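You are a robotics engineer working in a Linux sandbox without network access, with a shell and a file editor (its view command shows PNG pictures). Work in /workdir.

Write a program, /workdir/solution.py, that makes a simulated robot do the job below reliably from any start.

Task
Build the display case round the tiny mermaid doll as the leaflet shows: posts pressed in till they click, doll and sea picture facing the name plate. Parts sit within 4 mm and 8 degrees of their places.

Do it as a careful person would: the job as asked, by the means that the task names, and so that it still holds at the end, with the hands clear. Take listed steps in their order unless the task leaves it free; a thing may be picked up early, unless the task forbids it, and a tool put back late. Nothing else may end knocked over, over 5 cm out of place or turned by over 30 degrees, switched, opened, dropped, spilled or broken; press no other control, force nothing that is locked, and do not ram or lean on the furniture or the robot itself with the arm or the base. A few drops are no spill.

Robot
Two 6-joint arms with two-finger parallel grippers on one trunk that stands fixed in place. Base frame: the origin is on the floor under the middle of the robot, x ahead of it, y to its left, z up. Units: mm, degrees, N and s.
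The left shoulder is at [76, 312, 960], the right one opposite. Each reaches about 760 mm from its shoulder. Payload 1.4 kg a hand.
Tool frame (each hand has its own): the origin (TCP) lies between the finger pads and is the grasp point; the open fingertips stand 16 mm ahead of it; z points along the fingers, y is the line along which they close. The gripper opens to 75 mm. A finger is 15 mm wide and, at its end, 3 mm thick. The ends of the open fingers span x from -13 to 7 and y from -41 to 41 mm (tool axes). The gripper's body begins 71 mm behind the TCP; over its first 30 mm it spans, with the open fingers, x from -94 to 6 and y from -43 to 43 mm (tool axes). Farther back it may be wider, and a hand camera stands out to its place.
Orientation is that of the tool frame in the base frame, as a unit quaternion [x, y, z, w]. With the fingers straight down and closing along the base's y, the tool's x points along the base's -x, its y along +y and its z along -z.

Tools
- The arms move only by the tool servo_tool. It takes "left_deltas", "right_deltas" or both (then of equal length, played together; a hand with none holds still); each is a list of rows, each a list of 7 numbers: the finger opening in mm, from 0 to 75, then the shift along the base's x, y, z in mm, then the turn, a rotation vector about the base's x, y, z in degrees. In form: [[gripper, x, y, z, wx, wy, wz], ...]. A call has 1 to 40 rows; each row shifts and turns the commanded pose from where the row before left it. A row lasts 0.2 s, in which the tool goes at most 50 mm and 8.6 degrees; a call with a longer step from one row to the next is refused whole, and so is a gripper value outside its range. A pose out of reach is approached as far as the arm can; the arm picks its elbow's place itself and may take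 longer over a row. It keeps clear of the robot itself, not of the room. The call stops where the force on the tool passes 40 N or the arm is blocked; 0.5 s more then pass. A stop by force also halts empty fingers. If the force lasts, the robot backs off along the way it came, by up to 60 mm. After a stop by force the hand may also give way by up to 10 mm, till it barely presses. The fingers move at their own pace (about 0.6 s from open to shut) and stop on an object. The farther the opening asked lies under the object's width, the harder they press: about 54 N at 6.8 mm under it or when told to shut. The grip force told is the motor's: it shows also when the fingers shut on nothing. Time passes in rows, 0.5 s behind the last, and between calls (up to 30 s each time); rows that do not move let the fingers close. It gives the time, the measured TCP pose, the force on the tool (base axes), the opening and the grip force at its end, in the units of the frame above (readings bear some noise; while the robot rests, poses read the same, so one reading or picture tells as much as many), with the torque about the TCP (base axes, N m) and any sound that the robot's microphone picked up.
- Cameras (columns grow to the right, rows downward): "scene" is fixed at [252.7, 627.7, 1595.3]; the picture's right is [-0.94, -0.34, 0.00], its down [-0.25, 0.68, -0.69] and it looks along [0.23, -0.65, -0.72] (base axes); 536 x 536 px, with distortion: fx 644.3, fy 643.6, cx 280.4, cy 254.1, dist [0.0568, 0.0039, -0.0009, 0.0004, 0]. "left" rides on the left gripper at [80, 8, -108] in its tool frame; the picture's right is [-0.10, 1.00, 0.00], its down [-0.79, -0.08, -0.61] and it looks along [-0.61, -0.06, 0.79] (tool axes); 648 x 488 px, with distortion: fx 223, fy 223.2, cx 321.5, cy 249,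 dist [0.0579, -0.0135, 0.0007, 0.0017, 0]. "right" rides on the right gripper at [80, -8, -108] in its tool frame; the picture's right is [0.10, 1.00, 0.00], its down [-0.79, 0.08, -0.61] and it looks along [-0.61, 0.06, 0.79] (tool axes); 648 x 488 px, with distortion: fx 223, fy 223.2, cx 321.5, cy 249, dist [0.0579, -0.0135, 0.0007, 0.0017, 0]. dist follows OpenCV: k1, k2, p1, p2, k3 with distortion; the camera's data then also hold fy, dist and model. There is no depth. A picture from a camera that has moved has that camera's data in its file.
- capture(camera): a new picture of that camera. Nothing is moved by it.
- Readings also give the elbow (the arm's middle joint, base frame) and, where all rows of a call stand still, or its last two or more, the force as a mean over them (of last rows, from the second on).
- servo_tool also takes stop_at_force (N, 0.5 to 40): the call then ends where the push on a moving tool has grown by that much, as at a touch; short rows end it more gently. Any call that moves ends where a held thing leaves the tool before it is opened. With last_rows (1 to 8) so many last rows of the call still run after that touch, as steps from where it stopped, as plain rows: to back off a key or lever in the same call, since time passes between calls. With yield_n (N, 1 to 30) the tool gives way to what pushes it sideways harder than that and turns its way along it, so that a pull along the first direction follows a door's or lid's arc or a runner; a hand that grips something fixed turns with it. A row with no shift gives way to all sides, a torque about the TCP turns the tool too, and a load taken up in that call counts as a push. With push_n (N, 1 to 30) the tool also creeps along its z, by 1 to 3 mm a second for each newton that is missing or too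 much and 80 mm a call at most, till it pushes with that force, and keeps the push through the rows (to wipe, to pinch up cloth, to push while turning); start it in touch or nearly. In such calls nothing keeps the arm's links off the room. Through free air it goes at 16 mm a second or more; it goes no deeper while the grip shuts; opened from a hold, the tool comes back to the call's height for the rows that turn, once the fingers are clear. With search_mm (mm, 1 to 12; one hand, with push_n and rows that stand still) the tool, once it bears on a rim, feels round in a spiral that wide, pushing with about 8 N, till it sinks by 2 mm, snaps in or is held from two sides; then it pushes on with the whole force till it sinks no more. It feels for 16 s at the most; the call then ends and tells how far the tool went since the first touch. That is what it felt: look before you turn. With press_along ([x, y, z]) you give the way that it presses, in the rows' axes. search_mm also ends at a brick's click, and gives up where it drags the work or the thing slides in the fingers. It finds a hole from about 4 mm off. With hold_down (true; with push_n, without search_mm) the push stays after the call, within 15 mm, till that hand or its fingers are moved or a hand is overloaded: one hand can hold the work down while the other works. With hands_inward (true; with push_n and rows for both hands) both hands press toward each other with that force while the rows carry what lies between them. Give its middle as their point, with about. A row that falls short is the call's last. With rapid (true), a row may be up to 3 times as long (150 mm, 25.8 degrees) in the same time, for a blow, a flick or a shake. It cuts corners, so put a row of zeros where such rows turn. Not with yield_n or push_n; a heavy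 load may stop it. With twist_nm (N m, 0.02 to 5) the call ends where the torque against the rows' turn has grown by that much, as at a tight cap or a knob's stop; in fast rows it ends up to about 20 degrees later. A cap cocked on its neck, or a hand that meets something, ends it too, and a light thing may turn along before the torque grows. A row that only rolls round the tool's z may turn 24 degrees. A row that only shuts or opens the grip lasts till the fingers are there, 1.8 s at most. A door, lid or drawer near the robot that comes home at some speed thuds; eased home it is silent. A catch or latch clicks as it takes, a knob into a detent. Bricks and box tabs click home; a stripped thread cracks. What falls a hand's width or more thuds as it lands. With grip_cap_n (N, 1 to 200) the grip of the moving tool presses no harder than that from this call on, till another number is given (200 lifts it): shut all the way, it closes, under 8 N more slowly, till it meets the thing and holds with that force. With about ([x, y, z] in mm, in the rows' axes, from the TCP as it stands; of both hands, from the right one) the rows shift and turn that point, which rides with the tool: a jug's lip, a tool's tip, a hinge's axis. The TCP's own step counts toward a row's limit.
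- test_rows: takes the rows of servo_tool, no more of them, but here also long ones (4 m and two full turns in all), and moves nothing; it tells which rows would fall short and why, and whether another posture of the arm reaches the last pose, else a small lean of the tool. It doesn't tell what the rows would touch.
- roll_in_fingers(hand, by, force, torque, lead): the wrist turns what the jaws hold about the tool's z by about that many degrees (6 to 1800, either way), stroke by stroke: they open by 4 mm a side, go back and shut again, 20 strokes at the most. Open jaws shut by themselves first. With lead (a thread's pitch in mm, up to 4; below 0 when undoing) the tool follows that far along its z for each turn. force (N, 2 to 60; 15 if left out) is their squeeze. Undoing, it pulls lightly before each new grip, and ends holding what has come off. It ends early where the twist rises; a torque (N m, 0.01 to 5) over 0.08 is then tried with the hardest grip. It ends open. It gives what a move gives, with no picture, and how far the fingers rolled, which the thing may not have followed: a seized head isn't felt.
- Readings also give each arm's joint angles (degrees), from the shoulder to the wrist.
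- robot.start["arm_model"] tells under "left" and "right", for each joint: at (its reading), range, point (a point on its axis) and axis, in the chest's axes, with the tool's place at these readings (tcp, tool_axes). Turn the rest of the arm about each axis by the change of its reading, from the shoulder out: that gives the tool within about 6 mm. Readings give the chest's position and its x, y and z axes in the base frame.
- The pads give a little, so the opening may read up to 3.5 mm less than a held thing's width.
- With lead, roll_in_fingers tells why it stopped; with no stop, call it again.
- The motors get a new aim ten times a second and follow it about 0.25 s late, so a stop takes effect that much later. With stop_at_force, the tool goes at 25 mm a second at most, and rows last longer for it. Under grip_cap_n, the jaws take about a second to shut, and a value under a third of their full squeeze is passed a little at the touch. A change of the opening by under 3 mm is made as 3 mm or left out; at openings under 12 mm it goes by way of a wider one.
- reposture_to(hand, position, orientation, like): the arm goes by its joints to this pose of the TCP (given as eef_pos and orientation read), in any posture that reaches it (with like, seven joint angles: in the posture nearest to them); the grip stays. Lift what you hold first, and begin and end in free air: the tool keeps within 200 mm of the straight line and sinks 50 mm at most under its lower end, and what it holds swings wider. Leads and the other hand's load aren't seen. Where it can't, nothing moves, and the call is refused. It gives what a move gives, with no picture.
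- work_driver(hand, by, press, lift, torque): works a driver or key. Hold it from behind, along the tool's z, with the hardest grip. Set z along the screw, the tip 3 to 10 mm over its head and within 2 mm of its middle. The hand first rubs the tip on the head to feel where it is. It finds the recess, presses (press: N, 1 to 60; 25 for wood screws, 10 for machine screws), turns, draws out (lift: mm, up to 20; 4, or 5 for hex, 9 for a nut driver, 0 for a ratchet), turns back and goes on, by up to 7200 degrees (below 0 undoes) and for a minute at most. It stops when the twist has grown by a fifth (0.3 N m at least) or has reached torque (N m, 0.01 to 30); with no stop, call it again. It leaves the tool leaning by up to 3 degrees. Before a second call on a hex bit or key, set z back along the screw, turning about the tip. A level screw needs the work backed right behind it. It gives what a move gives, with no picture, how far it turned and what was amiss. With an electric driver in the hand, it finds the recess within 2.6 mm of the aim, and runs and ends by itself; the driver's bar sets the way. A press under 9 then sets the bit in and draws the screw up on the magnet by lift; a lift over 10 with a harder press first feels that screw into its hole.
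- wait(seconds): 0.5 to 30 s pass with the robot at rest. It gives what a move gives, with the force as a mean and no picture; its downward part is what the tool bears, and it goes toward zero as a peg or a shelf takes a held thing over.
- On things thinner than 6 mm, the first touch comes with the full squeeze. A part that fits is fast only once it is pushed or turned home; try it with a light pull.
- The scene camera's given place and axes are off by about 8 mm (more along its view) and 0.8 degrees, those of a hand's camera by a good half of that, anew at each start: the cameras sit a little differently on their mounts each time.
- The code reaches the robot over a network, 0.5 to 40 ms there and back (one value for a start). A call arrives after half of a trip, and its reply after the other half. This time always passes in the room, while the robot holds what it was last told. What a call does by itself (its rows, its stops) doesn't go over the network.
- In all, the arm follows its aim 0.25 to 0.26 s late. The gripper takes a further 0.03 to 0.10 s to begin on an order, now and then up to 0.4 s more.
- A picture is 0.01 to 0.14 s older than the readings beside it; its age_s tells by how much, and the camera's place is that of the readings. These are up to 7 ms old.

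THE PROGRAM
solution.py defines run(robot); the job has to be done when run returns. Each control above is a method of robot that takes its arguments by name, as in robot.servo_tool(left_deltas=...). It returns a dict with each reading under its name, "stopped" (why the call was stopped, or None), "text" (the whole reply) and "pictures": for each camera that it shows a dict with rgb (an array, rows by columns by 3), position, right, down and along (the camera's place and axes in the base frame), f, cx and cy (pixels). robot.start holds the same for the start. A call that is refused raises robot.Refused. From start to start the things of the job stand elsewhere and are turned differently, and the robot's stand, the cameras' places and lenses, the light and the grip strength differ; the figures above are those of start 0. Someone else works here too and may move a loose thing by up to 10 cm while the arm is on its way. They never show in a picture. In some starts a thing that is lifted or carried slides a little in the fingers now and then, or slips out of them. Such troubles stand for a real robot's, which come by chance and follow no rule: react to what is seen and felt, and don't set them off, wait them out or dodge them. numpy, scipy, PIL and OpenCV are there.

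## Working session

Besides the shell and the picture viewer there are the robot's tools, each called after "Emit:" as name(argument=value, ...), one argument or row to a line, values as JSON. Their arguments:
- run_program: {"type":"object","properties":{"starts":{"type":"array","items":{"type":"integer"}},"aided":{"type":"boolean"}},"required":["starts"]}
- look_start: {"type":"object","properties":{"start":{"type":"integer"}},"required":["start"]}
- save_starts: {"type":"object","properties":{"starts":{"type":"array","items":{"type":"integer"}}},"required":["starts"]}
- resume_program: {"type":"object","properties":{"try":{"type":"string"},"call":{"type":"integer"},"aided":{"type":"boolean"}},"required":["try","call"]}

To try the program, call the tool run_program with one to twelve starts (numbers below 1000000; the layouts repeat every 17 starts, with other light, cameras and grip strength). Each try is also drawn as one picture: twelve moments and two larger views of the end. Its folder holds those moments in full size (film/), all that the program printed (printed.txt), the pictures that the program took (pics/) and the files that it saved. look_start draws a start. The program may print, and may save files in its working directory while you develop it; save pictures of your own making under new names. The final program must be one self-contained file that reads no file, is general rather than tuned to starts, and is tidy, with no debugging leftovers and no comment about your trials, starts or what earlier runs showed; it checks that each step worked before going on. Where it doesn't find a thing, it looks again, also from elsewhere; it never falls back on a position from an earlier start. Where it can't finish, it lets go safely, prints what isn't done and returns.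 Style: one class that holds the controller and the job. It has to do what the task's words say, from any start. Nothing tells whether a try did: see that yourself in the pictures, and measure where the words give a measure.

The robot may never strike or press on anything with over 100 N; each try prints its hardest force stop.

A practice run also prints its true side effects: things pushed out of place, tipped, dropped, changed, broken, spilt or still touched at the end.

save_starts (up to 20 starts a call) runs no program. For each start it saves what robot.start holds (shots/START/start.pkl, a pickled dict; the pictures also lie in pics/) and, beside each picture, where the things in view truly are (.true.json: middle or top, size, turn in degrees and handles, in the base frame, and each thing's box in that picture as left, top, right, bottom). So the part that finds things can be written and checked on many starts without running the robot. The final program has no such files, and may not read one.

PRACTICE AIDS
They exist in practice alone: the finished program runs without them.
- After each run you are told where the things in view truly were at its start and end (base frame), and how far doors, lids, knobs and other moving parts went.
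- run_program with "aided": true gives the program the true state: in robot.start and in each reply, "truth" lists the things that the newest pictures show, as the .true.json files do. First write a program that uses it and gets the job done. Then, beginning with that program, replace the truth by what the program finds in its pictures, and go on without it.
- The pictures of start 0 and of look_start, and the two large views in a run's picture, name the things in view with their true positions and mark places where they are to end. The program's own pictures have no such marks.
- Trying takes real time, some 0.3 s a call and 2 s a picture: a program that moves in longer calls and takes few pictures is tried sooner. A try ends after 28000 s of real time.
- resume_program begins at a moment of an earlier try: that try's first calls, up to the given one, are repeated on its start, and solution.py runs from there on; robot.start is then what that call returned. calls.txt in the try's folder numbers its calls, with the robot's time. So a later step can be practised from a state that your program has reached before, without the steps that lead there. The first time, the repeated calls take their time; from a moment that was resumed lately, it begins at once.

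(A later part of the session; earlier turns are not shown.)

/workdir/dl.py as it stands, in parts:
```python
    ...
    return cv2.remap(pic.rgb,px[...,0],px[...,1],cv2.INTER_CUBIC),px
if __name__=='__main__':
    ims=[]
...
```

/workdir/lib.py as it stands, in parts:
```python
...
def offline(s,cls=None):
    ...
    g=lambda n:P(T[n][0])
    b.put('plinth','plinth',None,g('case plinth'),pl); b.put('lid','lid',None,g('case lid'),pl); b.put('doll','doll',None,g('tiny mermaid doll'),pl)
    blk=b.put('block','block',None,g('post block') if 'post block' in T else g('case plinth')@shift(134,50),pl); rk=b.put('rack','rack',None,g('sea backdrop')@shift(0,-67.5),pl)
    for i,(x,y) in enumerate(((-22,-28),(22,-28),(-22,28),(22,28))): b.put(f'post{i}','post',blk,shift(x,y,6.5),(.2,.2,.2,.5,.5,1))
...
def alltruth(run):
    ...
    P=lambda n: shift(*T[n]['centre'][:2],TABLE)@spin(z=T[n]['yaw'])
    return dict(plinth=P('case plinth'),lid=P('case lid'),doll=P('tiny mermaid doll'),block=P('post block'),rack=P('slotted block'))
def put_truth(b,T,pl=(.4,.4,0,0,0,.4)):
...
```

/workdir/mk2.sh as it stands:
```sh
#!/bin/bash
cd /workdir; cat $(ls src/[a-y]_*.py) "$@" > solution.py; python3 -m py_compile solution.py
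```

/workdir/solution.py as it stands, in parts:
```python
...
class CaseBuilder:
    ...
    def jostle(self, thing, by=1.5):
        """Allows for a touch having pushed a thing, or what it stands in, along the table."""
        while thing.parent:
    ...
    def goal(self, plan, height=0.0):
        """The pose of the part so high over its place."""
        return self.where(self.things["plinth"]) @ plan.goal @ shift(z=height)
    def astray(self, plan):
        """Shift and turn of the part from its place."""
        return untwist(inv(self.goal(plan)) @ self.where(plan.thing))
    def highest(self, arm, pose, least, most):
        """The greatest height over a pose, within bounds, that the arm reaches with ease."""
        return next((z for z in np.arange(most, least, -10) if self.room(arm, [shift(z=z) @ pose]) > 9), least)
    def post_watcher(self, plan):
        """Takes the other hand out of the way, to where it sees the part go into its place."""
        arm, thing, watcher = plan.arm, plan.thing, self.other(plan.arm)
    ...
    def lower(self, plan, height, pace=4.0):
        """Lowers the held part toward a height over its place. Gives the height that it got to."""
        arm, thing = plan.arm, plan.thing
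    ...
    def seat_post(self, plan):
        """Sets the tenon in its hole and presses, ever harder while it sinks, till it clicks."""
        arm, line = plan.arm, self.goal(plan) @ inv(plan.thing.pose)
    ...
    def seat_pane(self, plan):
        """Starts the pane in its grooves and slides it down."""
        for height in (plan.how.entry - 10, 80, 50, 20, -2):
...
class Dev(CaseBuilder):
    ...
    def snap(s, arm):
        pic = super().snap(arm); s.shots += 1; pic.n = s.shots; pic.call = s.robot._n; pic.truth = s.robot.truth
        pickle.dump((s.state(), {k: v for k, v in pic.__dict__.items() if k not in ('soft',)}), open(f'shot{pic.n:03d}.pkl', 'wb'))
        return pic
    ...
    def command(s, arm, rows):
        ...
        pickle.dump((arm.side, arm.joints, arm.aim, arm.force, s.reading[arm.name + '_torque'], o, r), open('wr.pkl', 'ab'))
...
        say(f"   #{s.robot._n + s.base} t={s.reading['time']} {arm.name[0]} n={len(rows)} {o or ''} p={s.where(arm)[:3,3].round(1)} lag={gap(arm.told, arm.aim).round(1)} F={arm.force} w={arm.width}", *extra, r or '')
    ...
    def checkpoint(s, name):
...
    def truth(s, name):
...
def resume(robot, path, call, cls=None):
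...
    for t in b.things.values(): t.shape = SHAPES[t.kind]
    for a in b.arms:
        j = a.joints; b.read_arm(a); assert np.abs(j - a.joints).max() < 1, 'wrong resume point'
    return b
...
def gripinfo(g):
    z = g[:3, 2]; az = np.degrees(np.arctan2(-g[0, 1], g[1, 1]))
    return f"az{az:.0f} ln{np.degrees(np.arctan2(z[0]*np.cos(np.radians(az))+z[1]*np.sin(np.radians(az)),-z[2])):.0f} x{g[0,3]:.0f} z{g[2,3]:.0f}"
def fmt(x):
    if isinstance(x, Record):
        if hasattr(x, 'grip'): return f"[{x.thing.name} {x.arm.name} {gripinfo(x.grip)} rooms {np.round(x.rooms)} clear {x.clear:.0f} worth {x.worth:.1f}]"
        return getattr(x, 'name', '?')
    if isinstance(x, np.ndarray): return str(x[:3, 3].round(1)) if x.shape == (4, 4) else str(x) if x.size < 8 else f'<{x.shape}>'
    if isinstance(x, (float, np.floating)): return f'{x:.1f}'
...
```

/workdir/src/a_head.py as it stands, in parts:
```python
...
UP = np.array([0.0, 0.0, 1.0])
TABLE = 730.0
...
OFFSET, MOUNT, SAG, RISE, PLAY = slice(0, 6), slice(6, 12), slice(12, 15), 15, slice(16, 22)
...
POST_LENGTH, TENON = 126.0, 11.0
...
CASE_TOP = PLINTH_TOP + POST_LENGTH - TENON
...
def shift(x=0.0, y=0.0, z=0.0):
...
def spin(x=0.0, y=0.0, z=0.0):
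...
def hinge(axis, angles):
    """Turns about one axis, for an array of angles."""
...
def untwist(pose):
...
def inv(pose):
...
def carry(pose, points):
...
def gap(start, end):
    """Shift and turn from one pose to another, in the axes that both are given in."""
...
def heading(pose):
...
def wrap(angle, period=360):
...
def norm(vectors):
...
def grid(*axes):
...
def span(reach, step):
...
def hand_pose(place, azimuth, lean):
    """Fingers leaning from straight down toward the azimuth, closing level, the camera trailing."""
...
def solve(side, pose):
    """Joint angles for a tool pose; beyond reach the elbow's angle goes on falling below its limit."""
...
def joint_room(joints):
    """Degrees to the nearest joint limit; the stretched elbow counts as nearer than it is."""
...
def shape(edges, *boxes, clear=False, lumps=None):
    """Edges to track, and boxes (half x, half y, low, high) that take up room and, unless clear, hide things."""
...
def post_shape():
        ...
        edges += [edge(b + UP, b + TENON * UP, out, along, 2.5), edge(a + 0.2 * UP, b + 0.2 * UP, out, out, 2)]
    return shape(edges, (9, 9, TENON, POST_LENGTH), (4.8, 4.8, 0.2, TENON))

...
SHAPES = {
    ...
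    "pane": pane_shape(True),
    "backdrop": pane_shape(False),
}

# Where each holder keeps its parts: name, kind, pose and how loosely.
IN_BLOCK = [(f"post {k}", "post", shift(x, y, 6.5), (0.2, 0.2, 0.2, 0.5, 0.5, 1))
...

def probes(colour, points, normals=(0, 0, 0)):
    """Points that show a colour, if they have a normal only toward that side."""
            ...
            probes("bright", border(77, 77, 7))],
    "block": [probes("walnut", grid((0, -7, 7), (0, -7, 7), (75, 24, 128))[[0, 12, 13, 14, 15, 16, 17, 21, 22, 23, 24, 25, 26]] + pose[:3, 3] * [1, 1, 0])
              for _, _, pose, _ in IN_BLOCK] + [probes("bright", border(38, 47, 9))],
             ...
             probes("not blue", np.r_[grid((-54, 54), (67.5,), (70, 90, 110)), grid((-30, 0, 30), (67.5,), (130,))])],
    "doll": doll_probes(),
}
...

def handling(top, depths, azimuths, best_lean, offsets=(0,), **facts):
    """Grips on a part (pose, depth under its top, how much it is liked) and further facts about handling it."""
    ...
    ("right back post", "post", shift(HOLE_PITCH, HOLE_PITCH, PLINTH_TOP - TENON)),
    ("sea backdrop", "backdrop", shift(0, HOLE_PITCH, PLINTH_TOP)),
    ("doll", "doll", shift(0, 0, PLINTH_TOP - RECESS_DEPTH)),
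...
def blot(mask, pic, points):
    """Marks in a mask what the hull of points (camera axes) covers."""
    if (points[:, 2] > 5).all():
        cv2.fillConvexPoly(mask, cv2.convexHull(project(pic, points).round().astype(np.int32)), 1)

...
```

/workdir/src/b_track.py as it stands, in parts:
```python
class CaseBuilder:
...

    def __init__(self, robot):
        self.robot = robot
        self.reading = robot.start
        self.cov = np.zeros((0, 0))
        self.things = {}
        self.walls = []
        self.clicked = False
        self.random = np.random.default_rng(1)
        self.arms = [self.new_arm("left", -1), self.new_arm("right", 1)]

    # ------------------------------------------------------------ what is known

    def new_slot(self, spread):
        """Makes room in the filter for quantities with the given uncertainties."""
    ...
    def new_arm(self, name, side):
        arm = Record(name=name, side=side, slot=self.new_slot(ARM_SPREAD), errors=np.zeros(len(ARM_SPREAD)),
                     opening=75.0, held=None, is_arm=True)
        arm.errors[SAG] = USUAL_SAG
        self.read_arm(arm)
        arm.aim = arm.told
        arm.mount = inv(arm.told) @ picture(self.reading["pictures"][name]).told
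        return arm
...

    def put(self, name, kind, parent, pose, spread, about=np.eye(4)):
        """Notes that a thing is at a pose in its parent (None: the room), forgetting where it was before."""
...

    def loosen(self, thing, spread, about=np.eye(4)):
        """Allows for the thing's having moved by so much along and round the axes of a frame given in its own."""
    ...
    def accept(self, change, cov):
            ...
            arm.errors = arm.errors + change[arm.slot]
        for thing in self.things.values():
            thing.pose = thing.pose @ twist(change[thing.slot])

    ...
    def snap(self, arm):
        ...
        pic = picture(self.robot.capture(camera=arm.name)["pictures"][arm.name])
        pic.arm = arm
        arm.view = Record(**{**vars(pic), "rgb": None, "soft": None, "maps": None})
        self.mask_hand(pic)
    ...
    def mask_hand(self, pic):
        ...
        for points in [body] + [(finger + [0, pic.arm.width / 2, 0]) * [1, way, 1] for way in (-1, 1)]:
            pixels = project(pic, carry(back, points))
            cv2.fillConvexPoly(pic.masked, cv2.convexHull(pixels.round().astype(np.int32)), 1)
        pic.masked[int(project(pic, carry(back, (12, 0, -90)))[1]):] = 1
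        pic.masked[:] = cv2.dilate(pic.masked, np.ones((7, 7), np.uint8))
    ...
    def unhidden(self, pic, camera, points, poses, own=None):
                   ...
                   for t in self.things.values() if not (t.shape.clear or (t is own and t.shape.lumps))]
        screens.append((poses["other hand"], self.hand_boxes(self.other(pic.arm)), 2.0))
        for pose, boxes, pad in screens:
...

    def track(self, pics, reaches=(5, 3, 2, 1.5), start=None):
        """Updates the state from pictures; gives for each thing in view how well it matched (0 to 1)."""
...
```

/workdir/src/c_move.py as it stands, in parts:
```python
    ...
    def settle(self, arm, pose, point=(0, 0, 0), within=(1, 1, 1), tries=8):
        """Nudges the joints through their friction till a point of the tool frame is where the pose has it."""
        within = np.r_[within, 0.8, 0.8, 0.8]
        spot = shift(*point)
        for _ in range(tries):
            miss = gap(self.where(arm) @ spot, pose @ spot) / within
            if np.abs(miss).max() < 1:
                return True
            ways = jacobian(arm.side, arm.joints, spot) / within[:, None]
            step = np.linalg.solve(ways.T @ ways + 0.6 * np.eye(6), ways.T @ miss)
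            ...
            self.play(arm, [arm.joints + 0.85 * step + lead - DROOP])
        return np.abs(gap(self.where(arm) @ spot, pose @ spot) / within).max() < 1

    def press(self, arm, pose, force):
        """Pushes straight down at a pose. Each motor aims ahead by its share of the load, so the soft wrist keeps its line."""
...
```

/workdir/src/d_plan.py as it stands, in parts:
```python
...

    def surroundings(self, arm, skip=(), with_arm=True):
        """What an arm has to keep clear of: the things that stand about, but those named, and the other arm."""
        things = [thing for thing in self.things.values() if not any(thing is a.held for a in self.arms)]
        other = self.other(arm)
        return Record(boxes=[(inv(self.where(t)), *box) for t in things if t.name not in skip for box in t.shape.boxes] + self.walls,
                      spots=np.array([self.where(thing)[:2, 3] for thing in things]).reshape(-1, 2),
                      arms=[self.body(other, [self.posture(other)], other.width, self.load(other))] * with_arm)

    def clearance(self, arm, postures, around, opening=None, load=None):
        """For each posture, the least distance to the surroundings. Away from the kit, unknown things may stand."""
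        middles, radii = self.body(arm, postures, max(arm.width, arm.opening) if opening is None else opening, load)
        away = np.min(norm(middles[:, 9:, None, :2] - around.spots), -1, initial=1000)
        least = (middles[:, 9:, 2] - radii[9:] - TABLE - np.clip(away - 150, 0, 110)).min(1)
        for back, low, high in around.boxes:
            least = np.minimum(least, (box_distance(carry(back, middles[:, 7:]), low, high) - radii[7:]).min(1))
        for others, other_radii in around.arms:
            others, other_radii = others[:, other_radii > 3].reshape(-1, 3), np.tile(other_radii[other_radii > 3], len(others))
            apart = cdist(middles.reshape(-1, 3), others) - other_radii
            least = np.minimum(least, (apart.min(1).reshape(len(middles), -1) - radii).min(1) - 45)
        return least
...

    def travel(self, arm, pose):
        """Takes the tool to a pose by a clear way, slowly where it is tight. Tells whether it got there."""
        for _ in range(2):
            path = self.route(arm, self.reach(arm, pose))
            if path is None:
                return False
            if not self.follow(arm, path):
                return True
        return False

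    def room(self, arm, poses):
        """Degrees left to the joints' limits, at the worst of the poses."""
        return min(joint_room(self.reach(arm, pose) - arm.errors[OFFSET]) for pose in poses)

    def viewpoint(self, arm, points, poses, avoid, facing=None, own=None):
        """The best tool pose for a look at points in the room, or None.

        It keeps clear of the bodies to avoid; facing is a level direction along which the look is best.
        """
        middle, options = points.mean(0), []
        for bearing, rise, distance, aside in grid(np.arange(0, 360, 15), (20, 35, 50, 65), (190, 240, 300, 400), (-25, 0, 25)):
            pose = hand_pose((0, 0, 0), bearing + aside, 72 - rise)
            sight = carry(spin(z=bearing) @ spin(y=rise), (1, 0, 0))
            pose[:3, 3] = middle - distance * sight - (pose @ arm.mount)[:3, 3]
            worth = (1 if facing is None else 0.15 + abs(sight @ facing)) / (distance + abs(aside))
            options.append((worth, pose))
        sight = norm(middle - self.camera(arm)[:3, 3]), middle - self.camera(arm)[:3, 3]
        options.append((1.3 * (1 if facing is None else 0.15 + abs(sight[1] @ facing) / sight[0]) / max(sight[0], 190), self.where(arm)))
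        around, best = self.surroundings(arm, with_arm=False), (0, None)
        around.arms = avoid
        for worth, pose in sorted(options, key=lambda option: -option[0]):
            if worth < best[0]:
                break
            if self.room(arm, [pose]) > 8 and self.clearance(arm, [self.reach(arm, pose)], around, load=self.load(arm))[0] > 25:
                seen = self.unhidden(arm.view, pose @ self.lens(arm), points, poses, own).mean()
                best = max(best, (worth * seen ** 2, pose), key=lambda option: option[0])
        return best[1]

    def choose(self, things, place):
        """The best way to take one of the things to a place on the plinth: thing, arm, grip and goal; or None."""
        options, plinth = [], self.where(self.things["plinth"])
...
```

```bash
cd /workdir
python3 - <<'E'
s=open('src/a_head.py').read()
a=s.index('# Where each holder keeps'); b=s.index('def probes(')
s=s[:a]+'''# The things that stand on the table, and the parts in the holders: name, kind, holder, pose and how loosely held.
KIT = ("plinth", "doll", "lid", "rack", "block")
POST_PLAY, PANE_PLAY = (0.2, 0.2, 0.2, 0.5, 0.5, 1), (0.5, 0.2, 0.1, 0.7, 0.1, 0.2)
HELD = [(f"post {k}", "post", "block", shift(x, y, 6.5), POST_PLAY) for k, (x, y) in enumerate(grid((-22, 22), (-28, 28)))]
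HELD += [(f"pane {k}", "pane", "rack", shift(0, y, 4.8), PANE_PLAY) for k, y in enumerate((-67.5, -22.5, 22.5))]
HELD += [("backdrop", "backdrop", "rack", shift(0, 67.5, 4.8), PANE_PLAY)]


'''+s[b:]
a=s.index('    "block": [probes('); b=s.index('    "doll": doll_probes()')
s=s[:a]+'''    "block": [probes("bright", border(38, 47, 9))],
    "rack": [probes("beech", np.r_[[(0, 0, 20)], border(47, 78, 20)])],
    "post": [probes("walnut", np.r_[[(0, 0, 68)], grid((-7, 7), (-7, 7), (18, 68, 121))])],
    "pane": [],
    "backdrop": [probes("blue", grid((0, -20, 20, -39, 39), (0,), (95, 80, 107))),
                 probes("not blue", np.r_[grid((-54, 54), (0,), (65, 85, 105)), grid((-30, 0, 30), (0,), (125,))])],
'''+s[b:]
s=s.replace("return shape(edges, (9, 9, TENON, POST_LENGTH), (4.8, 4.8, 0.2, TENON))","return shape(edges, (4.8, 4.8, 0.2, TENON), (9, 9, TENON, POST_LENGTH))")
s=s.replace('''def handling(top''','''# Where the hands look from, one after the other, till all is found: side, place, azimuth and lean.
OUTLOOKS = [(1, (330, -170, 1040), 10, 18), (-1, (330, 380, 1040), -25, 18), (1, (330, 40, 1040), 15, 18),
            (-1, (330, 190, 1040), -10, 18), (1, (330, -330, 1060), 25, 22), (-1, (300, 520, 1060), -20, 22),
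            (1, (430, -120, 1060), 0, 30), (-1, (430, 280, 1060), 0, 30), (1, (260, -100, 1000), 10, 35),
            (-1, (240, 300, 1000), 10, 35), (1, (460, -300, 1020), 75, 30), (-1, (440, 500, 1020), -75, 30)]


def handling(top''')
open('src/a_head.py','w').write(s)

s=open('src/b_track.py').read()
a=s.index('    def __init__'); b=s.index('    # ------------------------------------------------------------ what is known')
s=s[:a]+'''    def __init__(self, robot):
        self.robot = robot
        self.reading = robot.start
        self.cov = np.zeros((0, 0))
        self.clicked = False
        self.random = np.random.default_rng(1)
        self.arms = [self.new_arm("left", -1), self.new_arm("right", 1)]
        self.kit = {name: self.new_thing(name, name) for name in KIT}
        for name, kind, holder, pose, play in HELD:
            self.kit[name] = self.put(self.new_thing(name, kind), self.kit[holder], pose, play)
        self.plinth = self.kit["plinth"]

'''+s[b:]
s=s.replace("opening=75.0, held=None, is_arm=True)","opening=75.0, held=None, is_arm=True, missing=False, calibrated=False)").replace("arm.aim = arm.told\n        arm.mount","arm.aim = arm.home = arm.told\n        arm.mount")
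a=s.index('    def put(self'); b=s.index('    def loosen(')
s=s[:a]+'''    def new_thing(self, name, kind):
        return Record(name=name, kind=kind, shape=SHAPES[kind], slot=self.new_slot(np.zeros(6)), parent=None, pose=np.eye(4),
                      is_arm=False, missing=True, built=False, home=None, front_known=kind not in FRONTS)

    def put(self, thing, parent, pose, spread, about=np.eye(4)):
        """Notes that a thing is at a pose in its parent (None: the room), forgetting where it was before."""
        thing.parent, thing.pose, thing.missing = parent, pose, False
        self.cov[thing.slot] = self.cov[:, thing.slot] = 0
        self.loosen(thing, spread, about)
        return thing

    def root(self, thing):
        """What stands on the table, or the arm, that carries a thing."""
        return thing if thing.is_arm or thing.parent is None else self.root(thing.parent)

    def contents(self, holder):
        return [thing for thing in self.kit.values() if thing.parent is holder]

    def known(self):
        return [thing for thing in self.kit.values() if not self.root(thing).missing]

'''+s[b:]
s=s.replace("        for thing in self.things.values():\n            thing.pose = thing.pose","        for thing in self.kit.values():\n            thing.pose = thing.pose")
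s=s.replace("self.things.values()","self.known()")
s=s.replace("        pic.arm = arm\n","        pic.arm, pic.joints, pic.loads = arm, arm.joints, arm.loads\n")
s=s.replace('''            pixels = project(pic, carry(back, points))
            cv2.fillConvexPoly(pic.masked, cv2.convexHull(pixels.round().astype(np.int32)), 1)
''','''            blot(pic.masked, pic, carry(back, points))
''')
a=s.index('    def track(self')
s=s[:a]+'''    def track(self, pics, reaches=(5, 3, 2, 1.5), start=None, things=None):
        """Updates the state from pictures, and notes in each thing how many edge points showed and how many matched."""
        targets = [self.target(pic, thing) for pic in pics for thing in things or self.known()]
        targets = [target for target in targets if len(target.edges_of(start)) >= 12]
        result = self.fit(targets, reaches, start)
        good = [target for target in targets if target.share > 0.4]
        for thing in things or self.kit.values():
            thing.shown = sum(target.count for target in targets if target.thing is thing)
            thing.matched = sum(target.count * target.share for target in targets if target.thing is thing)
        self.accept(*(result if len(good) == len(targets) else self.fit(good, reaches, start)))

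    def match(self, thing, unseen=0.0):
        """What share of a thing's edges, and of those of its contents, lay in their places at the last look."""
        family = [thing] + self.contents(thing)
        shown = sum(member.shown for member in family)
        return sum(member.matched for member in family) / shown if shown >= 25 else unseen

'''
s=s.replace("home=None, front_known","home=None, shown=0, matched=0, front_known")
open('src/b_track.py','w').write(s)
s=open('src/a_head.py').read()
s=s.replace("    if (points[:, 2] > 5).all():\n        cv2.fillConvexPoly","    if (points[:, 2] > 5).any():\n        cv2.fillConvexPoly")
open('src/a_head.py','w').write(s)

s=open('src/d_plan.py').read()
a=s.index('    def surroundings('); b=s.index('        for back, low, high in around.boxes:')
s=s[:a]+'''    def surroundings(self, arm, skip=(), with_arm=True):
        """What an arm has to keep clear of: the things that stand about but those to skip, the leaflet and the other arm."""
        things = [thing for thing in self.known() if not self.root(thing).is_arm]
        boxes = [(inv(self.where(thing)), *box) for thing in things if thing.name not in skip for box in thing.shape.boxes]
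        spots = np.array([self.where(thing)[:3, 3] for thing in things]).reshape(-1, 3)
        if self.plinth.front_known:
            back = inv(self.where(self.plinth))
            foot = max(carry(back, spots)[:, 1].max(initial=0) + 100, 290)
            boxes.append((back, np.array([-500, foot, 0]), np.array([500, foot + 300, 280])))
        other = self.other(arm)
        return Record(boxes=boxes, spots=spots[:, :2], floor=TABLE + 140 * any(thing.missing for thing in self.kit.values()),
                      arms=[self.body(other, [self.posture(other)], other.width, self.load(other))] * with_arm)

    def clearance(self, arm, postures, around, opening=None, load=None):
        """For each posture, the least distance to the surroundings. Away from the kit, unknown things may stand."""
        middles, radii = self.body(arm, postures, max(arm.width, arm.opening) if opening is None else opening, load)
        away = np.min(norm(middles[:, 9:, None, :2] - around.spots), -1, initial=1000)
        least = (middles[:, 9:, 2] - radii[9:] - np.maximum(TABLE + np.clip(away - 150, 0, 110), around.floor)).min(1)
'''+s[b:]
a=s.index('    def travel(')
s=s[:a]+'''    def travel(self, arm, pose):
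        """Takes the tool to a pose by a clear way, slowly where it is tight. Tells whether it got there."""
        other = self.other(arm)
        for mover, goal in ((arm, pose), (other, other.home), (arm, pose)):
            if mover is arm or not mover.held:
                path = self.route(mover, self.reach(mover, goal))
                if path is not None and not self.follow(mover, path) and mover is arm:
                    return True
                if arm.held and not self.holds(arm):
                    break
        return False

    def room(self, arm, poses):
        """Degrees left to the joints' limits, at the worst of the poses."""
        return min(joint_room(self.reach(arm, pose) - arm.errors[OFFSET]) for pose in poses)

    def viewpoint(self, arm, points, poses, avoid, facing=None, own=None, rises=(20, 35, 50, 65), afresh=False):
        """How good the best look at points in the room is, and the tool's pose for it (None if there is none).

        It keeps clear of the bodies to avoid; facing is a level direction along which the look is best.
        """
        middle, options = points.mean(0), []
        for bearing, rise, distance, aside in grid(np.arange(0, 360, 15), rises, (190, 240, 300, 400), (-25, 0, 25)):
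            pose = hand_pose((0, 0, 0), bearing + aside, 72 - rise)
            sight = carry(spin(z=bearing) @ spin(y=rise), (1, 0, 0))
            pose[:3, 3] = middle - distance * sight - (pose @ arm.mount)[:3, 3]
            worth = (1 if facing is None else 0.15 + abs(sight @ facing)) / (distance + abs(aside))
            options.append((worth * (self.random.uniform(0.6, 1) if afresh else 1), pose))
        if not afresh:
            sight = middle - self.camera(arm)[:3, 3]
            worth = (1 if facing is None else 0.15 + abs(sight @ facing) / norm(sight)) / max(norm(sight), 190)
            options.append((1.3 * worth, self.where(arm)))
        around, best = self.surroundings(arm, with_arm=False), (0, None)
        around.arms = avoid
        for worth, pose in sorted(options, key=lambda option: -option[0]):
            if worth < best[0]:
                break
            if self.room(arm, [pose]) > 8 and self.clearance(arm, [self.reach(arm, pose)], around, 75)[0] > 22:
                seen = self.unhidden(arm.view, pose @ self.lens(arm), points, poses, own).mean()
                best = max(best, (worth * (0.02 + 0.98 * seen ** 2), pose), key=lambda option: option[0])
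        return best

    def choose(self, things, base, place, sliding=False):
        """The best way to take one of the things to a place in the base's axes: thing, arm, grip and goal; or None."""
        options = []
        for thing, arm in product(things, self.arms):
            how, start = HANDLING[thing.kind], self.where(thing)
            for grip, depth, liking in how.grips:
                rise = depth + 26
                at_start = self.room(arm, [start @ grip, shift(z=rise) @ start @ grip])
                for turn in ((0,) if sliding else how.turns) * bool(at_start > 3):
                    goal, heights = place @ spin(z=turn), (0, rise if sliding else max(rise, how.entry + 14))
                    at_goal = self.room(arm, [self.where(base) @ goal @ shift(z=z) @ grip for z in heights])
                    if at_goal > 3:
                        options.append(Record(thing=thing, arm=arm, grip=grip, rise=rise, base=base, goal=goal, how=how,
                                              entry=how.entry, rooms=(at_start, at_goal),
                                              worth=liking - 40 / at_start - 60 / at_goal - sliding * (45 - depth) / 6))
        best = None
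        for plan in sorted(options, key=lambda plan: -plan.worth):
            if best and plan.worth < best.worth:
                break
            ends = [self.where(plan.thing)] + [self.goal(plan)] * (not sliding)
            postures = [self.reach(plan.arm, shift(z=z) @ end @ plan.grip) for end in ends for z in (0, 15, plan.rise)]
            around = self.surroundings(plan.arm, [plan.thing.name], with_arm=False)
            plan.clear = self.clearance(plan.arm, postures, around, plan.how.opening).min()
            if sliding:
                around = self.surroundings(plan.arm, [t.name for t in self.contents(plan.thing.parent)], with_arm=False)
                postures = self.line(plan.arm, ends[0] @ plan.grip, self.goal(plan) @ plan.grip, 15)
                plan.clear = min(plan.clear, self.clearance(plan.arm, postures, around, plan.how.opening).min())
            plan.worth -= 60 / np.clip(plan.clear, 1, 15) - 4
            if plan.clear > 3 and (not best or plan.worth > best.worth):
                best = plan
        return best
'''
open('src/d_plan.py','w').write(s)
E
cat > src/e_find.py <<'E'

    # ------------------------------------------------------------ finding things

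    def search(self, album, thing, near=None, radius=0.0):
        """The likeliest pose of a thing on the table, anywhere or near a pose, and its best colour score in any one picture."""
        family = [(part, part.pose) for part in self.contents(thing)] + [(thing, np.eye(4))]
        groups = [probes(group.colour, carry(pose, group.points), group.normals @ pose[:3, :3].T)
                  for member, pose in family for group in PROBES[member.kind]]
        edges = np.vstack([edges_in(pose, member.shape.edges[::2 if member is thing else 5]) for member, pose in family])
        views = [(pic, inv(self.camera(Record(**{**vars(pic.arm), "joints": pic.joints, "loads": pic.loads})))) for pic in album]
        for pic, view in views:
            pic.claimed[:] = 0
            for other in self.known():
                for low, high in other.shape.boxes * (other.kind in ("plinth", "lid", "post") and self.root(other) is not thing):
                    blot(pic.claimed, pic, carry(view @ self.where(other), grid(*zip(low - 2, high + 2))))

        def colours(poses):
            return np.array([colour_score(pic, view @ poses, groups) for pic, view in views])

        def outlines(poses):
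            return (colours(poses) ** 2 * [edge_score(pic, view @ poses, edges) for pic, view in views]).sum(0)

        about = shift(*groups[0].points[0])
        if near is None:
            spots = grid(np.arange(120, 820, 4), span(760, 4), (TABLE + about[2, 3],))
        else:
            spots = grid(span(radius + norm(about[:2, 3]), 3), span(radius + norm(about[:2, 3]), 3), (about[2, 3],)) + near[:3, 3]
        chance = sum(in_view(pic, carry(view, spots)) * likeness(pic, groups[0].colour, carry(view, spots)) for pic, view in views)
        chance = (chance / (chance.max() + 1e-9)) ** 4 + 1e-9
        count = int(np.clip(200 * chance.sum(), 2000, 15000))
        poses = hinge(2, self.random.uniform(0, 360, count))
        poses[:, :3, 3] = spots[self.random.choice(len(spots), count, p=chance / chance.sum())]
        poses = hunt(lambda poses: (colours(poses) ** 2).sum(0), poses @ inv(about), about, (5, 5, 0, 0, 0, 12), self.random, (1, 0.6, 0.4))
        if not thing.shape.lumps:
            poses = hunt(outlines, poses, about, (3, 3, 0, 0, 0, 5), self.random)
        turns = {"plinth": (0, 90, 180, 270), "lid": (0, 90, 180, 270)}.get(thing.kind, (0,))
        if thing.kind == "plinth" and self.contents(thing):
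            turns = (0,)
        best = min((poses[0] @ spin(z=turn) for turn in turns), key=lambda pose: abs(heading(inv(thing.pose) @ pose)))
        return best, colours(best[None]).max()

    def stand(self, thing, pose, spread=1.0):
        """Notes that a thing stands on the table, about at a pose."""
        self.put(thing, None, pose, np.multiply((4, 4, 0, 0, 0, 12 if thing.shape.lumps else 3), spread))

    def try_out(self, thing, pose, pics, spread=1.0):
        """Takes a thing to stand at a pose, if its edges bear that out in the pictures."""
        before = (self.cov, [(arm, arm.errors) for arm in self.arms], [(t, t.pose, t.missing) for t in self.kit.values()])
        self.cov = self.cov.copy()
        self.stand(thing, pose, spread)
        self.track(pics, (7, 5, 3, 2, 1.5), things=[thing] + self.contents(thing))
        if self.match(thing) > 0.55:
            thing.home = thing.pose if thing.home is None else thing.home
            return True
        self.cov = before[0]
        for arm, errors in before[1]:
            arm.errors = errors
        for other, pose, missing in before[2]:
            other.pose, other.missing = pose, missing
        return False

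    def glance(self, arm):
        """Takes a picture and learns from it. The plinth, being easiest to find, first tells how the arm differs from its readings."""
        pic, plinth = self.snap(arm), self.plinth
        if plinth.missing:
            pose, score = self.search([pic], plinth)
            arm.calibrated |= score > 0.55 and self.try_out(plinth, pose, [pic], 8)
        else:
            self.track([pic])
            if self.match(plinth, arm.calibrated) < 0.55:
                pose, score = self.search([pic], plinth, self.where(plinth), 90)
                if score > 0.55 and not arm.calibrated:
                    target = self.target(pic, plinth)
                    ways, step = self.sensitivity(target.pose_of, target.slots), untwist(inv(plinth.pose) @ pose)
                    self.track([pic], (7, 5, 3, 2, 1.5), self.cov @ ways.T @ np.linalg.solve(ways @ self.cov @ ways.T + np.eye(6), step))
            arm.calibrated |= self.match(plinth) > 0.55
        self.find_fronts(pic)
        return pic

    def find_fronts(self, pic):
        """Tells, if the picture shows it, which side of the plinth has the name plate and which of the backdrop the picture."""
        for thing in self.known():
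            if not thing.front_known and self.match(thing) > 0.55:
                turns, groups = FRONTS[thing.kind]
                scores = colour_score(pic, inv(self.camera(pic.arm)) @ self.where(thing) @ hinge(2, np.array(turns)), groups)
                if scores.max() > 0.6 and np.sort(scores)[-2] < 0.52:
                    self.put(thing, thing.parent, thing.pose @ spin(z=turns[scores.argmax()]), PANE_PLAY if thing.parent else (1, 1, 0, 0, 0, 0.5))
                    thing.front_known = True

    def close_look(self, thing):
        """Takes a free hand to where it sees a thing well. Gives that arm, or None."""
        low, high = np.min([box[0] for box in thing.shape.boxes], 0), np.max([box[1] for box in thing.shape.boxes], 0)
        points = carry(self.where(thing), grid(*zip(low, high + 60 * UP * bool(self.contents(thing)))))
        options = []
        for arm in self.arms:
            if arm.calibrated and not arm.held:
                poses = {**self.poses(arm.view), **{t.name: shift() for t in [thing] + self.contents(thing)}}
                avoid = self.surroundings(arm).arms
                options.append((*self.viewpoint(arm, points, poses, avoid, rises=(25, 35, 50), afresh=True), arm))
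        _, pose, arm = max(options, key=lambda option: option[0], default=(0, None, None))
        return arm if pose is not None and self.travel(arm, pose) else None

    def find(self, thing, album):
        """Seeks a missing thing in the album's pictures, and makes sure of it from close by."""
        pose, score = self.search(album, thing)
        if score > 0.42:
            self.stand(thing, pose)
            arm = self.close_look(thing)
            thing.missing = True
            if arm:
                album.append(self.glance(arm))
                pose, score = self.search(album[-1:] if thing.shape.lumps else album, thing, pose, 35)
                if score > 0.48 and self.try_out(thing, pose, album[-1:]):
                    self.find_fronts(album[-1])

    def survey(self):
        """Looks from one place after another till it knows where all of the kit is and which way it faces."""
        album = [self.snap(arm) for arm in self.arms if arm.calibrated]
        for count, (side, place, azimuth, lean) in enumerate(OUTLOOKS * 2):
            arm = self.arms[side > 0]
            if not arm.held and self.travel(arm, hand_pose(place + self.random.normal(0, 15, 3) * (count >= len(OUTLOOKS)), azimuth, lean)):
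                album.append(self.glance(arm))
            usable = [pic for pic in album if pic.arm.calibrated][-7:]
            for thing in self.kit.values():
                if thing.missing and len(usable) >= 4:
                    self.find(thing, usable)
            if all(thing.front_known and not thing.missing for thing in self.kit.values()):
                return
        raise RuntimeError("I can't make out the " + ", ".join(t.name for t in self.kit.values() if t.missing or not t.front_known))

    def look(self, *arms):
        """Looks with the given hands' cameras, or with both. Gives the pictures."""
        for arm in self.arms:
            if arm.held:
                self.loosen(arm.held, (0.4, 0.1, 0.4, 0.15, 0.4, 0.15), inv(arm.held.pose))
        pics = [self.snap(arm) for arm in arms or self.arms]
        self.track(pics)
        return pics

    def all_in_place(self, needed):
        """Looks whether the things stand where they were, and finds those that don't. Tells whether the needed one did."""
        pics, needed = self.look(), self.root(needed)
        was = self.where(needed)
        for thing in self.known():
            of_use = thing.kind not in ("rack", "block") or self.contents(thing)
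            if thing.parent is None and of_use and self.match(thing, thing is not needed) < 0.5:
                pose, score = self.search(pics, thing, thing.pose, 125)
                if not (score > 0.5 and self.try_out(thing, pose, pics)) and thing is needed:
                    thing.missing = True
        if needed.missing:
            self.survey()
            return False
        return np.abs(gap(was, self.where(needed))).max() < 8
E
cat > src/f_job.py <<'E'

    # ------------------------------------------------------------ handling one part

    def holds(self, arm):
        least, most = HANDLING[arm.held.kind].widths
        return least < arm.width < most

    def jostle(self, thing, by=1.5):
        """Allows for a touch having pushed a thing, or what it stands in, along the table."""
        if thing:
            self.loosen(self.root(thing), (by, by, 0, 0, 0, by * 0.6))

    def goal(self, plan, height=0.0):
        """The pose of the part so high over its place."""
        return self.where(plan.base) @ plan.goal @ shift(z=height)

    def over(self, plan, height):
        """The pose of the tool that has the held part so high over its place."""
        return self.goal(plan, height) @ inv(plan.thing.pose)

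    def astray(self, plan):
        """Shift and turn of the part from its place."""
        return untwist(inv(self.goal(plan)) @ self.where(plan.thing))

    def highest(self, arm, pose, least, most):
        """The greatest height over a pose, within bounds, that the arm reaches with ease."""
        return next((z for z in np.arange(most, least, -10) if self.room(arm, [shift(z=z) @ pose]) > 9), least)

    def post_watcher(self, plan):
        """Takes the other hand out of the way, to where it sees the part go into its place."""
        arm, thing, watcher = plan.arm, plan.thing, self.other(plan.arm)
        start, hover = self.where(thing), self.goal(plan, plan.entry + 4)
        stops = [shift(z=z) @ end @ plan.grip for end in (start, self.goal(plan)) for z in (0, 70, 140)]
        postures = [self.reach(arm, stop) for stop in stops if self.room(arm, [stop]) > 0] + [self.posture(arm)]
        avoid = [self.body(arm, postures, plan.how.opening, (thing.shape, inv(plan.grip)))]
        poses = {**self.poses(watcher.view), thing.name: hover, "other hand": hover @ plan.grip}
        low, high = thing.shape.boxes[0]
        points = carry(hover, grid(*zip(low[:2], high[:2]), (-1,)))
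        facing = hover[:3, 1] if thing.kind in ("pane", "backdrop") else (hover @ plan.grip)[:3, 1]
        watcher.opening = 75
        pose = self.viewpoint(watcher, points, poses, avoid, facing, thing)[1]
        if pose is None or norm(gap(pose, self.where(watcher))) > 1:
            self.travel(watcher, watcher.home if pose is None else pose)

    def draw_up(self, plan):
        """Opens the fingers and raises the hand clear of the part."""
        arm = plan.arm
        self.set_fingers(arm, plan.how.opening)
        self.glide(arm, shift(z=self.highest(arm, self.where(arm), plan.rise, plan.rise + 20)) @ self.where(arm), 10)

    def pick(self, plan):
        """Grips the part where it stands. Tells whether it is between the fingers; if not, the hand is clear of it."""
        arm, thing = plan.arm, plan.thing
        over = lambda height: shift(z=height) @ self.where(thing) @ plan.grip
        rise = self.highest(arm, over(0), plan.rise, plan.rise + 20)
        arm.opening = plan.how.opening
        if not (self.travel(arm, over(rise)) and self.all_in_place(thing)):
            return False
        self.settle(arm, over(rise), within=(2.5, 2.5, 6), tries=4)
        if not self.glide(arm, over(0), 10):
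            self.look(arm)
            if self.match(thing, 1) > 0.35 and self.settle(arm, over(0), within=(1.3, 1.3, 2), tries=5) < 3:
                self.set_fingers(arm, 0)
                self.jostle(thing, 1)
                self.loosen(thing, (0.4, 0.4, 0.2, 0.7, 0.7, 1.5))
                self.look()
                if plan.how.widths[0] < arm.width < plan.how.widths[1]:
                    return True
        self.draw_up(plan)
        self.jostle(thing, 3)
        return False

    def lift(self, plan):
        """Draws the gripped part straight up. Tells whether it came along."""
        arm, thing = plan.arm, plan.thing
        plan.origin = Record(**{**vars(plan), "base": thing.parent, "goal": thing.pose, "entry": 15})
        pose, clear = inv(self.where(arm)) @ self.where(thing), TABLE + CASE_TOP + 25 - self.where(thing)[2, 3]
        arm.held = self.put(thing, arm, pose, (1.2, 0.5, 1.2, 0.7, 1.5, 0.7), inv(pose))
        start = self.where(arm)
        top = shift(z=self.highest(arm, start, plan.rise, max(clear, plan.rise + 20))) @ start
        self.follow(arm, np.r_[self.line(arm, start, shift(z=24) @ start, 6), self.line(arm, shift(z=24) @ start, top, 18)])
        self.jostle(plan.origin.base)
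        self.look()
        return self.holds(arm)

    def align(self, plan, aside):
        """Brings the held part's foot just over its place, or a little aside from it, by sight."""
        arm, thing = plan.arm, plan.thing
        for _ in range(4):
            self.settle(arm, shift(*aside) @ self.over(plan, plan.entry + 5), thing.pose[:3, 3], (0.6, 0.6, 2.5), tries=6)
            self.look()
            miss = gap(shift(*aside) @ self.goal(plan), self.where(thing))
            if norm(miss[:2]) < 0.9 and norm(miss[3:]) < 1.3:
                break

    def lower(self, plan, height, pace=4.0, aside=(0, 0)):
        """Lowers the held part toward a height over its place. Gives the height that it got to."""
        self.glide(plan.arm, shift(*aside) @ self.over(plan, height), pace)
        self.jostle(plan.base, 0.7)
        return self.astray(plan)[2]

    def seat_post(self, plan, aside):
        """Sets the tenon in its hole and presses, ever harder while it sinks, till it clicks."""
        arm, line = plan.arm, shift(*aside) @ self.over(plan, 0)
        self.clicked = False
        self.lower(plan, TENON - 1, aside=aside)
        for force in (3, 6, 9, 12, 15, 18, 21, 24):
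            height = self.astray(plan)[2]
            if self.clicked or (force > 9 and height > TENON - 5) or norm(gap(line, self.where(arm))[:2]) > 6:
                break
            if self.press(arm, shift(z=max(height - 1, 0)) @ line, force):
                break
        self.press(arm, self.where(arm), 0)
        return self.clicked

    def seat_pane(self, plan, aside):
        """Starts the pane in its grooves and slides it down."""
        for height in (plan.entry - 10, 80, 50, 20, -2):
            got = self.lower(plan, height, *((4, aside) if height > 100 else (6,)))
            self.look()
            if got > height + 5:
                return False
        return True

    def set_down(self, plan, aside):
        """Lowers the part till it rests in its place."""
        self.lower(plan, -2, 3, aside)
        self.look()
        return self.astray(plan)[2] < 1.8

    def place(self, plan, seat):
        """Takes the held part over its place and seats it, in several tries. Tells whether it sits."""
        arm = plan.arm
        for attempt in range(8):
            if norm(self.astray(plan)[:2]) > 12:
                self.travel(arm, self.over(plan, self.highest(arm, self.over(plan, 0), plan.entry + 14, plan.entry + 34)))
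            if not self.holds(arm):
                break
            if not self.all_in_place(plan.base or self.plinth) or norm(self.astray(plan)[:2]) > 12:
                continue
            aside = self.random.uniform(-1, 1, 2) * np.clip(0.3 * (attempt - 1), 0, 1.2)
            self.glide(arm, self.over(plan, plan.entry + 6), 7)
            self.align(plan, aside)
            if self.holds(arm) and seat(plan, aside):
                return True
            self.glide(arm, shift(z=plan.entry + 10 - self.astray(plan)[2]) @ self.where(arm), 6)
        return False

    def release(self, plan):
        """Lets go of the part where it is. Tells whether it is then seen in its place."""
        arm, thing = plan.arm, plan.thing
        arm.held = None
        self.put(thing, plan.base, plan.goal, (1, 1, 1.5, 1, 1, 3 if thing.shape.lumps else 1.5))
        self.jostle(plan.base)
        self.draw_up(plan)
        self.look()
        miss = self.astray(plan)
        return self.match(thing) > 0.4 and norm(miss[:3]) < 2.8 and norm(miss[3:]) < 5

    def bring(self, plan):
        """Takes a part from where it is to its place. Tells whether it is there."""
        seat = {"post": self.seat_post, "pane": self.seat_pane, "backdrop": self.seat_pane}.get(plan.thing.kind, self.set_down)
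        self.post_watcher(plan)
        if not self.pick(plan):
            return False
        if self.lift(plan) and self.place(plan, seat):
            return self.release(plan)
        if not self.holds(plan.arm):
            raise RuntimeError(f"the {plan.thing.kind} slipped out of the fingers")
        self.place(plan.origin, self.set_down)
        self.release(plan.origin)
        return False

    # ------------------------------------------------------------ the rack, where its far end is out of reach

    def slide_rack(self, pose):
        """Slides the rack to a pose by its first pane. Tells whether it got there."""
        rack = self.kit["rack"]
        handle = self.contents(rack)[0]
        plan = self.choose([handle], None, pose @ handle.pose, sliding=True)
        if not plan:
            return False
        arm = plan.arm
        self.post_watcher(Record(**{**vars(plan), "entry": 20}))
        if not self.pick(plan):
            return False
        for _ in range(8):
            way, before = pose[:3, 3] - rack.pose[:3, 3], self.where(arm)
            if norm(way) < 5:
                break
            self.glide(arm, shift(*way * min(1, 25 / norm(way))) @ self.where(handle) @ plan.grip, 4)
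            self.stand(rack, shift(*(self.where(arm) - before)[:2, 3]) @ rack.pose)
            self.loosen(handle, PANE_PLAY)
            self.track([self.snap(each) for each in self.arms], (10, 7, 5, 3, 2, 1.5))
        self.press(arm, self.where(arm), 0)
        self.draw_up(plan)
        self.jostle(rack)
        self.loosen(handle, PANE_PLAY)
        self.look()
        return norm(pose[:3, 3] - rack.pose[:3, 3]) < 10

    def arrange_rack(self, things, place):
        """Draws the rack nearer if that brings the things within easy reach, and puts it back before its last pane goes."""
        rack = self.kit["rack"]
        present, last = rack.pose, len(self.contents(rack)) == 1
        toward, options = -self.where(self.plinth)[:3, 1], []
        drawn = (present - rack.home)[:3, 3] @ toward
        others = np.vstack([carry(self.where(t), t.shape.balls[:, :3]) for t in self.known() if self.root(t) is not rack])
        for distance in ((0, 15, 30) if last else drawn + np.arange(0, 121, 15)):
            rack.pose = shift(*toward * (distance - drawn)) @ present
            blocked = box_distance(carry(inv(rack.pose), others), *rack.shape.boxes[0]).min() < 15
            if distance > drawn + 1 and (blocked or carry(inv(self.where(self.plinth)), rack.pose[:3, 3])[1] < -30):
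                break
            plan = self.choose(things, self.plinth, place)
            if plan:
                options.append((plan.worth - 3 * (abs(distance - drawn) > 10) - distance / 25, rack.pose))
                if plan.worth > -8:
                    break
        rack.pose = present
        pose = max(options, key=lambda option: option[0], default=(0, present))[1]
        if norm(pose[:3, 3] - present[:3, 3]) > 10:
            self.slide_rack(pose)

    # ------------------------------------------------------------ the job

    def do_step(self, name, kind, place):
        """Brings a part of the kind to its place on the plinth. The rack's first pane, its handle, is kept till last."""
        for _ in range(6):
            things = [thing for thing in self.kit.values() if thing.kind == kind and not thing.built]
            things = [thing for thing in things if thing.parent is self.plinth] or things[kind == "pane" and len(things) > 1:]
            if things[0].parent is self.kit["rack"]:
                self.arrange_rack(things, place)
            plan = self.choose(things, self.plinth, place)
            if not plan:
                raise RuntimeError(f"I find no way to bring the {name} to its place")
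            if self.bring(plan):
                plan.thing.built = True
                return
        raise RuntimeError(f"the {name} won't go into its place")

    def run(self):
        steps = list(STEPS)
        try:
            for arm in self.arms:
                self.calibrate_camera(self.snap(arm))
            self.survey()
            while steps:
                self.do_step(*steps[0])
                steps.pop(0)
            print("The display case is built.")
        except (RuntimeError, self.robot.Refused) as trouble:
            print(f"Stopped: {trouble}. Not done: {', '.join(name for name, _, _ in steps)}.")
        for arm in self.arms:
            arm.opening = 75
            self.travel(arm, arm.home)
E
python3 - <<'E'
s=open('/workdir/src/c_move.py').read()
s=s.replace('''till a point of the tool frame is where the pose has it."""''','''till a point of the tool frame is where the pose has it.

        Gives how far it is off in the end, as a multiple of what is allowed.
        """''').replace("                return True\n            ways","                break\n            ways").replace("/ within).max() < 1\n\n    def press","/ within).max()\n\n    def press")
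open('/workdir/src/c_move.py','w').write(s)
E
cat > src/dev_base.py <<'E'

import pickle, os, sys, time, traceback
np.set_printoptions(precision=2, suppress=True, linewidth=200)
LOG = open('log.txt', 'w')
def say(*a): print(*a, file=LOG, flush=True)
class Spy:
    def __init__(s, robot): s.r = robot; s.start = robot.start; s.truth = robot.start.get('truth')
    def __getattr__(s, n): return getattr(s.r, n)
    def capture(s, **k):
        r = s.r.capture(**k); s.truth = r.get('truth'); return r
TN = {'plinth': 'case plinth', 'lid': 'case lid', 'doll': 'tiny mermaid doll', 'block': 'post block', 'rack': 'slotted block', 'post': 'grooved post', 'pane': 'clear pane', 'backdrop': 'sea backdrop'}
MID = {'plinth': 11, 'lid': 19.5, 'doll': 48.5, 'block': 9, 'rack': 10, 'post': 63, 'pane': 56.5, 'backdrop': 56.5}
class Dev(CaseBuilder):
    shots = 0; base = 0; seen = None
    def __init__(s, robot): super().__init__(Spy(robot))
    def state(s): return {k: v for k, v in s.__dict__.items() if k not in ('robot', 'reading')}
    def snap(s, arm):
        pic = super().snap(arm); s.shots += 1; pic.n = s.shots; pic.call = s.robot._n + s.base; pic.truth = s.robot.truth
        st = s.state(); sh = [(t, t.shape) for t in s.kit.values()]
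        for t, _ in sh: t.shape = None
        pickle.dump((st, {k: v for k, v in pic.__dict__.items() if k not in ('soft', 'maps', 'claimed')}), open(f'shot{pic.n:03d}.pkl', 'wb'))
        for t, x in sh: t.shape = x
        s.seen = s.seen or {}
        for t in pic.truth or []:
            if t['name'] in [TN[k] for k in KIT] + ['sea backdrop']:
                o = s.seen.get(t['name'])
                if o and norm(np.subtract(o['centre'], t['centre'])) > 6 and not any(a.held and TN[a.held.kind] == t['name'] for a in s.arms): say('TRUE MOVE', t['name'], o['centre'], o['yaw'], '->', t['centre'], t['yaw'], t['tilt'])
                s.seen[t['name']] = t
        return pic
    def errors(s, pics):
        out = []; T = [t for p in pics for t in p.truth or []]
        if not T or s.plinth.missing or 'case plinth' not in s.seen: return ''
        tp = s.seen['case plinth']; TP = shift(*tp['centre'][:2], TABLE) @ spin(z=tp['yaw'])
        B = min((s.where(s.plinth) @ spin(z=k) for k in (0, 90, 180, 270)), key=lambda P: abs(heading(inv(TP) @ P))); fix = TP @ inv(B)
        for t in s.known():
            c = [u for u in T if u['name'] == TN[t.kind]]
            if not c or (t.kind in ('post', 'pane') and not t.shown): continue
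            P = fix @ s.where(t); m = carry(P, (0, 0, MID[t.kind])); u = min(c, key=lambda u: norm(m - u['centre'])); d = m - u['centre']
            dy = wrap(heading(P) - u['yaw'], {'doll': 360, 'backdrop': 360, 'rack': 180, 'block': 180, 'pane': 180}.get(t.kind, 90))
            if norm(d) > (4 if t.parent and t.parent.is_arm else 6) or (abs(dy) > 5 and u['tilt'] < 20): out.append(f"{t.name}{d.round()}y{dy:.0f}t{u['tilt']}")
        return ' OFF ' + ' '.join(out) if out else ''
    def track(s, pics, *a, **k):
        super().track(pics, *a, **k)
        say('  track', ','.join(f"{p.arm.name[0]}{p.n}" for p in pics), ' '.join(f"{t.name.replace(' ', '')}:{t.matched / t.shown:.2f}" for t in k.get('things') or s.kit.values() if t.shown) + s.errors(pics))
    def command(s, arm, rows):
        r = super().command(arm, rows)
        extra = [l for l in s.reading['text'].split('\n') if not l.startswith(('left_', 'right_', 'time', 'chest', 'left joints', 'right joints', 'stops so far', 'truth'))]
        say(f"   #{s.robot._n + s.base} t={s.reading['time']} {arm.name[0]} n={len(rows)} p={s.where(arm)[:3,3].round(1)} lag={gap(arm.told, arm.aim).round(1)} F={arm.force} w={arm.width}")
        if extra or r: say('TEXT', *extra, r or '')
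        return r
    def do_step(s, name, *a):
        s.checkpoint(name.replace(' ', '_')); say('=====', name, s.reading['time']); super().do_step(name, *a)
    def checkpoint(s, name):
        pickle.dump(s.state(), open(f'ck_{name}.pkl', 'wb')); say('CHECKPOINT', name, 'call', s.robot._n + s.base)
def resume(robot, path, call, cls=None):
    b = (cls or Dev).__new__(cls or Dev); b.__dict__.update(pickle.load(open('/workdir/runs/' + path, 'rb'))); b.robot = Spy(robot); b.reading = robot.start; b.base = call - 1
    for t in b.kit.values(): t.shape = SHAPES[t.kind]
    for a in b.arms:
        j = a.joints; b.read_arm(a); assert np.abs(j - a.joints).max() < 1, 'wrong resume point'
    return b
def gripinfo(g):
    z = g[:3, 2]; az = np.degrees(np.arctan2(-g[0, 1], g[1, 1]))
    return f"az{az:.0f} ln{np.degrees(np.arctan2(z[0]*np.cos(np.radians(az))+z[1]*np.sin(np.radians(az)),-z[2])):.0f} x{g[0,3]:.0f} z{g[2,3]:.0f}"
def fmt(x):
    if isinstance(x, Record):
        if hasattr(x, 'grip'): return f"[{x.thing.name} {x.arm.name} {gripinfo(x.grip)} rooms {np.round(x.rooms)} clear {x.clear:.0f} worth {x.worth:.1f}]"
        return getattr(x, 'name', None) or f"pic{getattr(x, 'n', '')}"
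    if isinstance(x, np.ndarray): return f'{x[:3, 3].round(1)}y{heading(x):.0f}' if x.shape == (4, 4) else str(x) if x.size < 8 else f'<{x.shape}>'
    if isinstance(x, (float, np.floating)): return f'{x:.2f}'
    if isinstance(x, (list, tuple)): return '(' + ','.join(map(fmt, x)) + ')' if len(x) < 9 else '<list>'
    if isinstance(x, dict): return '<dict>'
    return getattr(x, '__name__', None) or str(x)
def traced(name):
    f = getattr(CaseBuilder, name)
    def g(s, *a, **k):
        plan = a[0] if a and isinstance(a[0], Record) and hasattr(a[0], 'grip') else None
        t0 = time.process_time(); r = f(s, *a, **k)
        say(f'{name}({",".join(map(fmt, a[bool(plan):]))}) -> {fmt(r)} cpu{time.process_time() - t0:.0f}', 'astray ' + str(s.astray(plan).round(1)) if plan else '')
        return r
    setattr(Dev, name, g)
for n in 'choose route viewpoint pick lift align lower seat_post seat_pane set_down place release bring slide_rack search try_out close_look all_in_place find_in_hand'.split():
    if hasattr(CaseBuilder, n): traced(n)
def run(robot):
    b = Dev(robot)
    try: b.run()
    except Exception: say('CRASH', traceback.format_exc()); raise
    say('END', b.reading['time'], sum(t.built for t in b.kit.values()))
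E
./mk2.sh src/dev_base.py; df -h /workdir | tail -1; du -sh runs
```

```text
/dev/vda        252G  2.8G   79G   4% /
1.4G	runs
```

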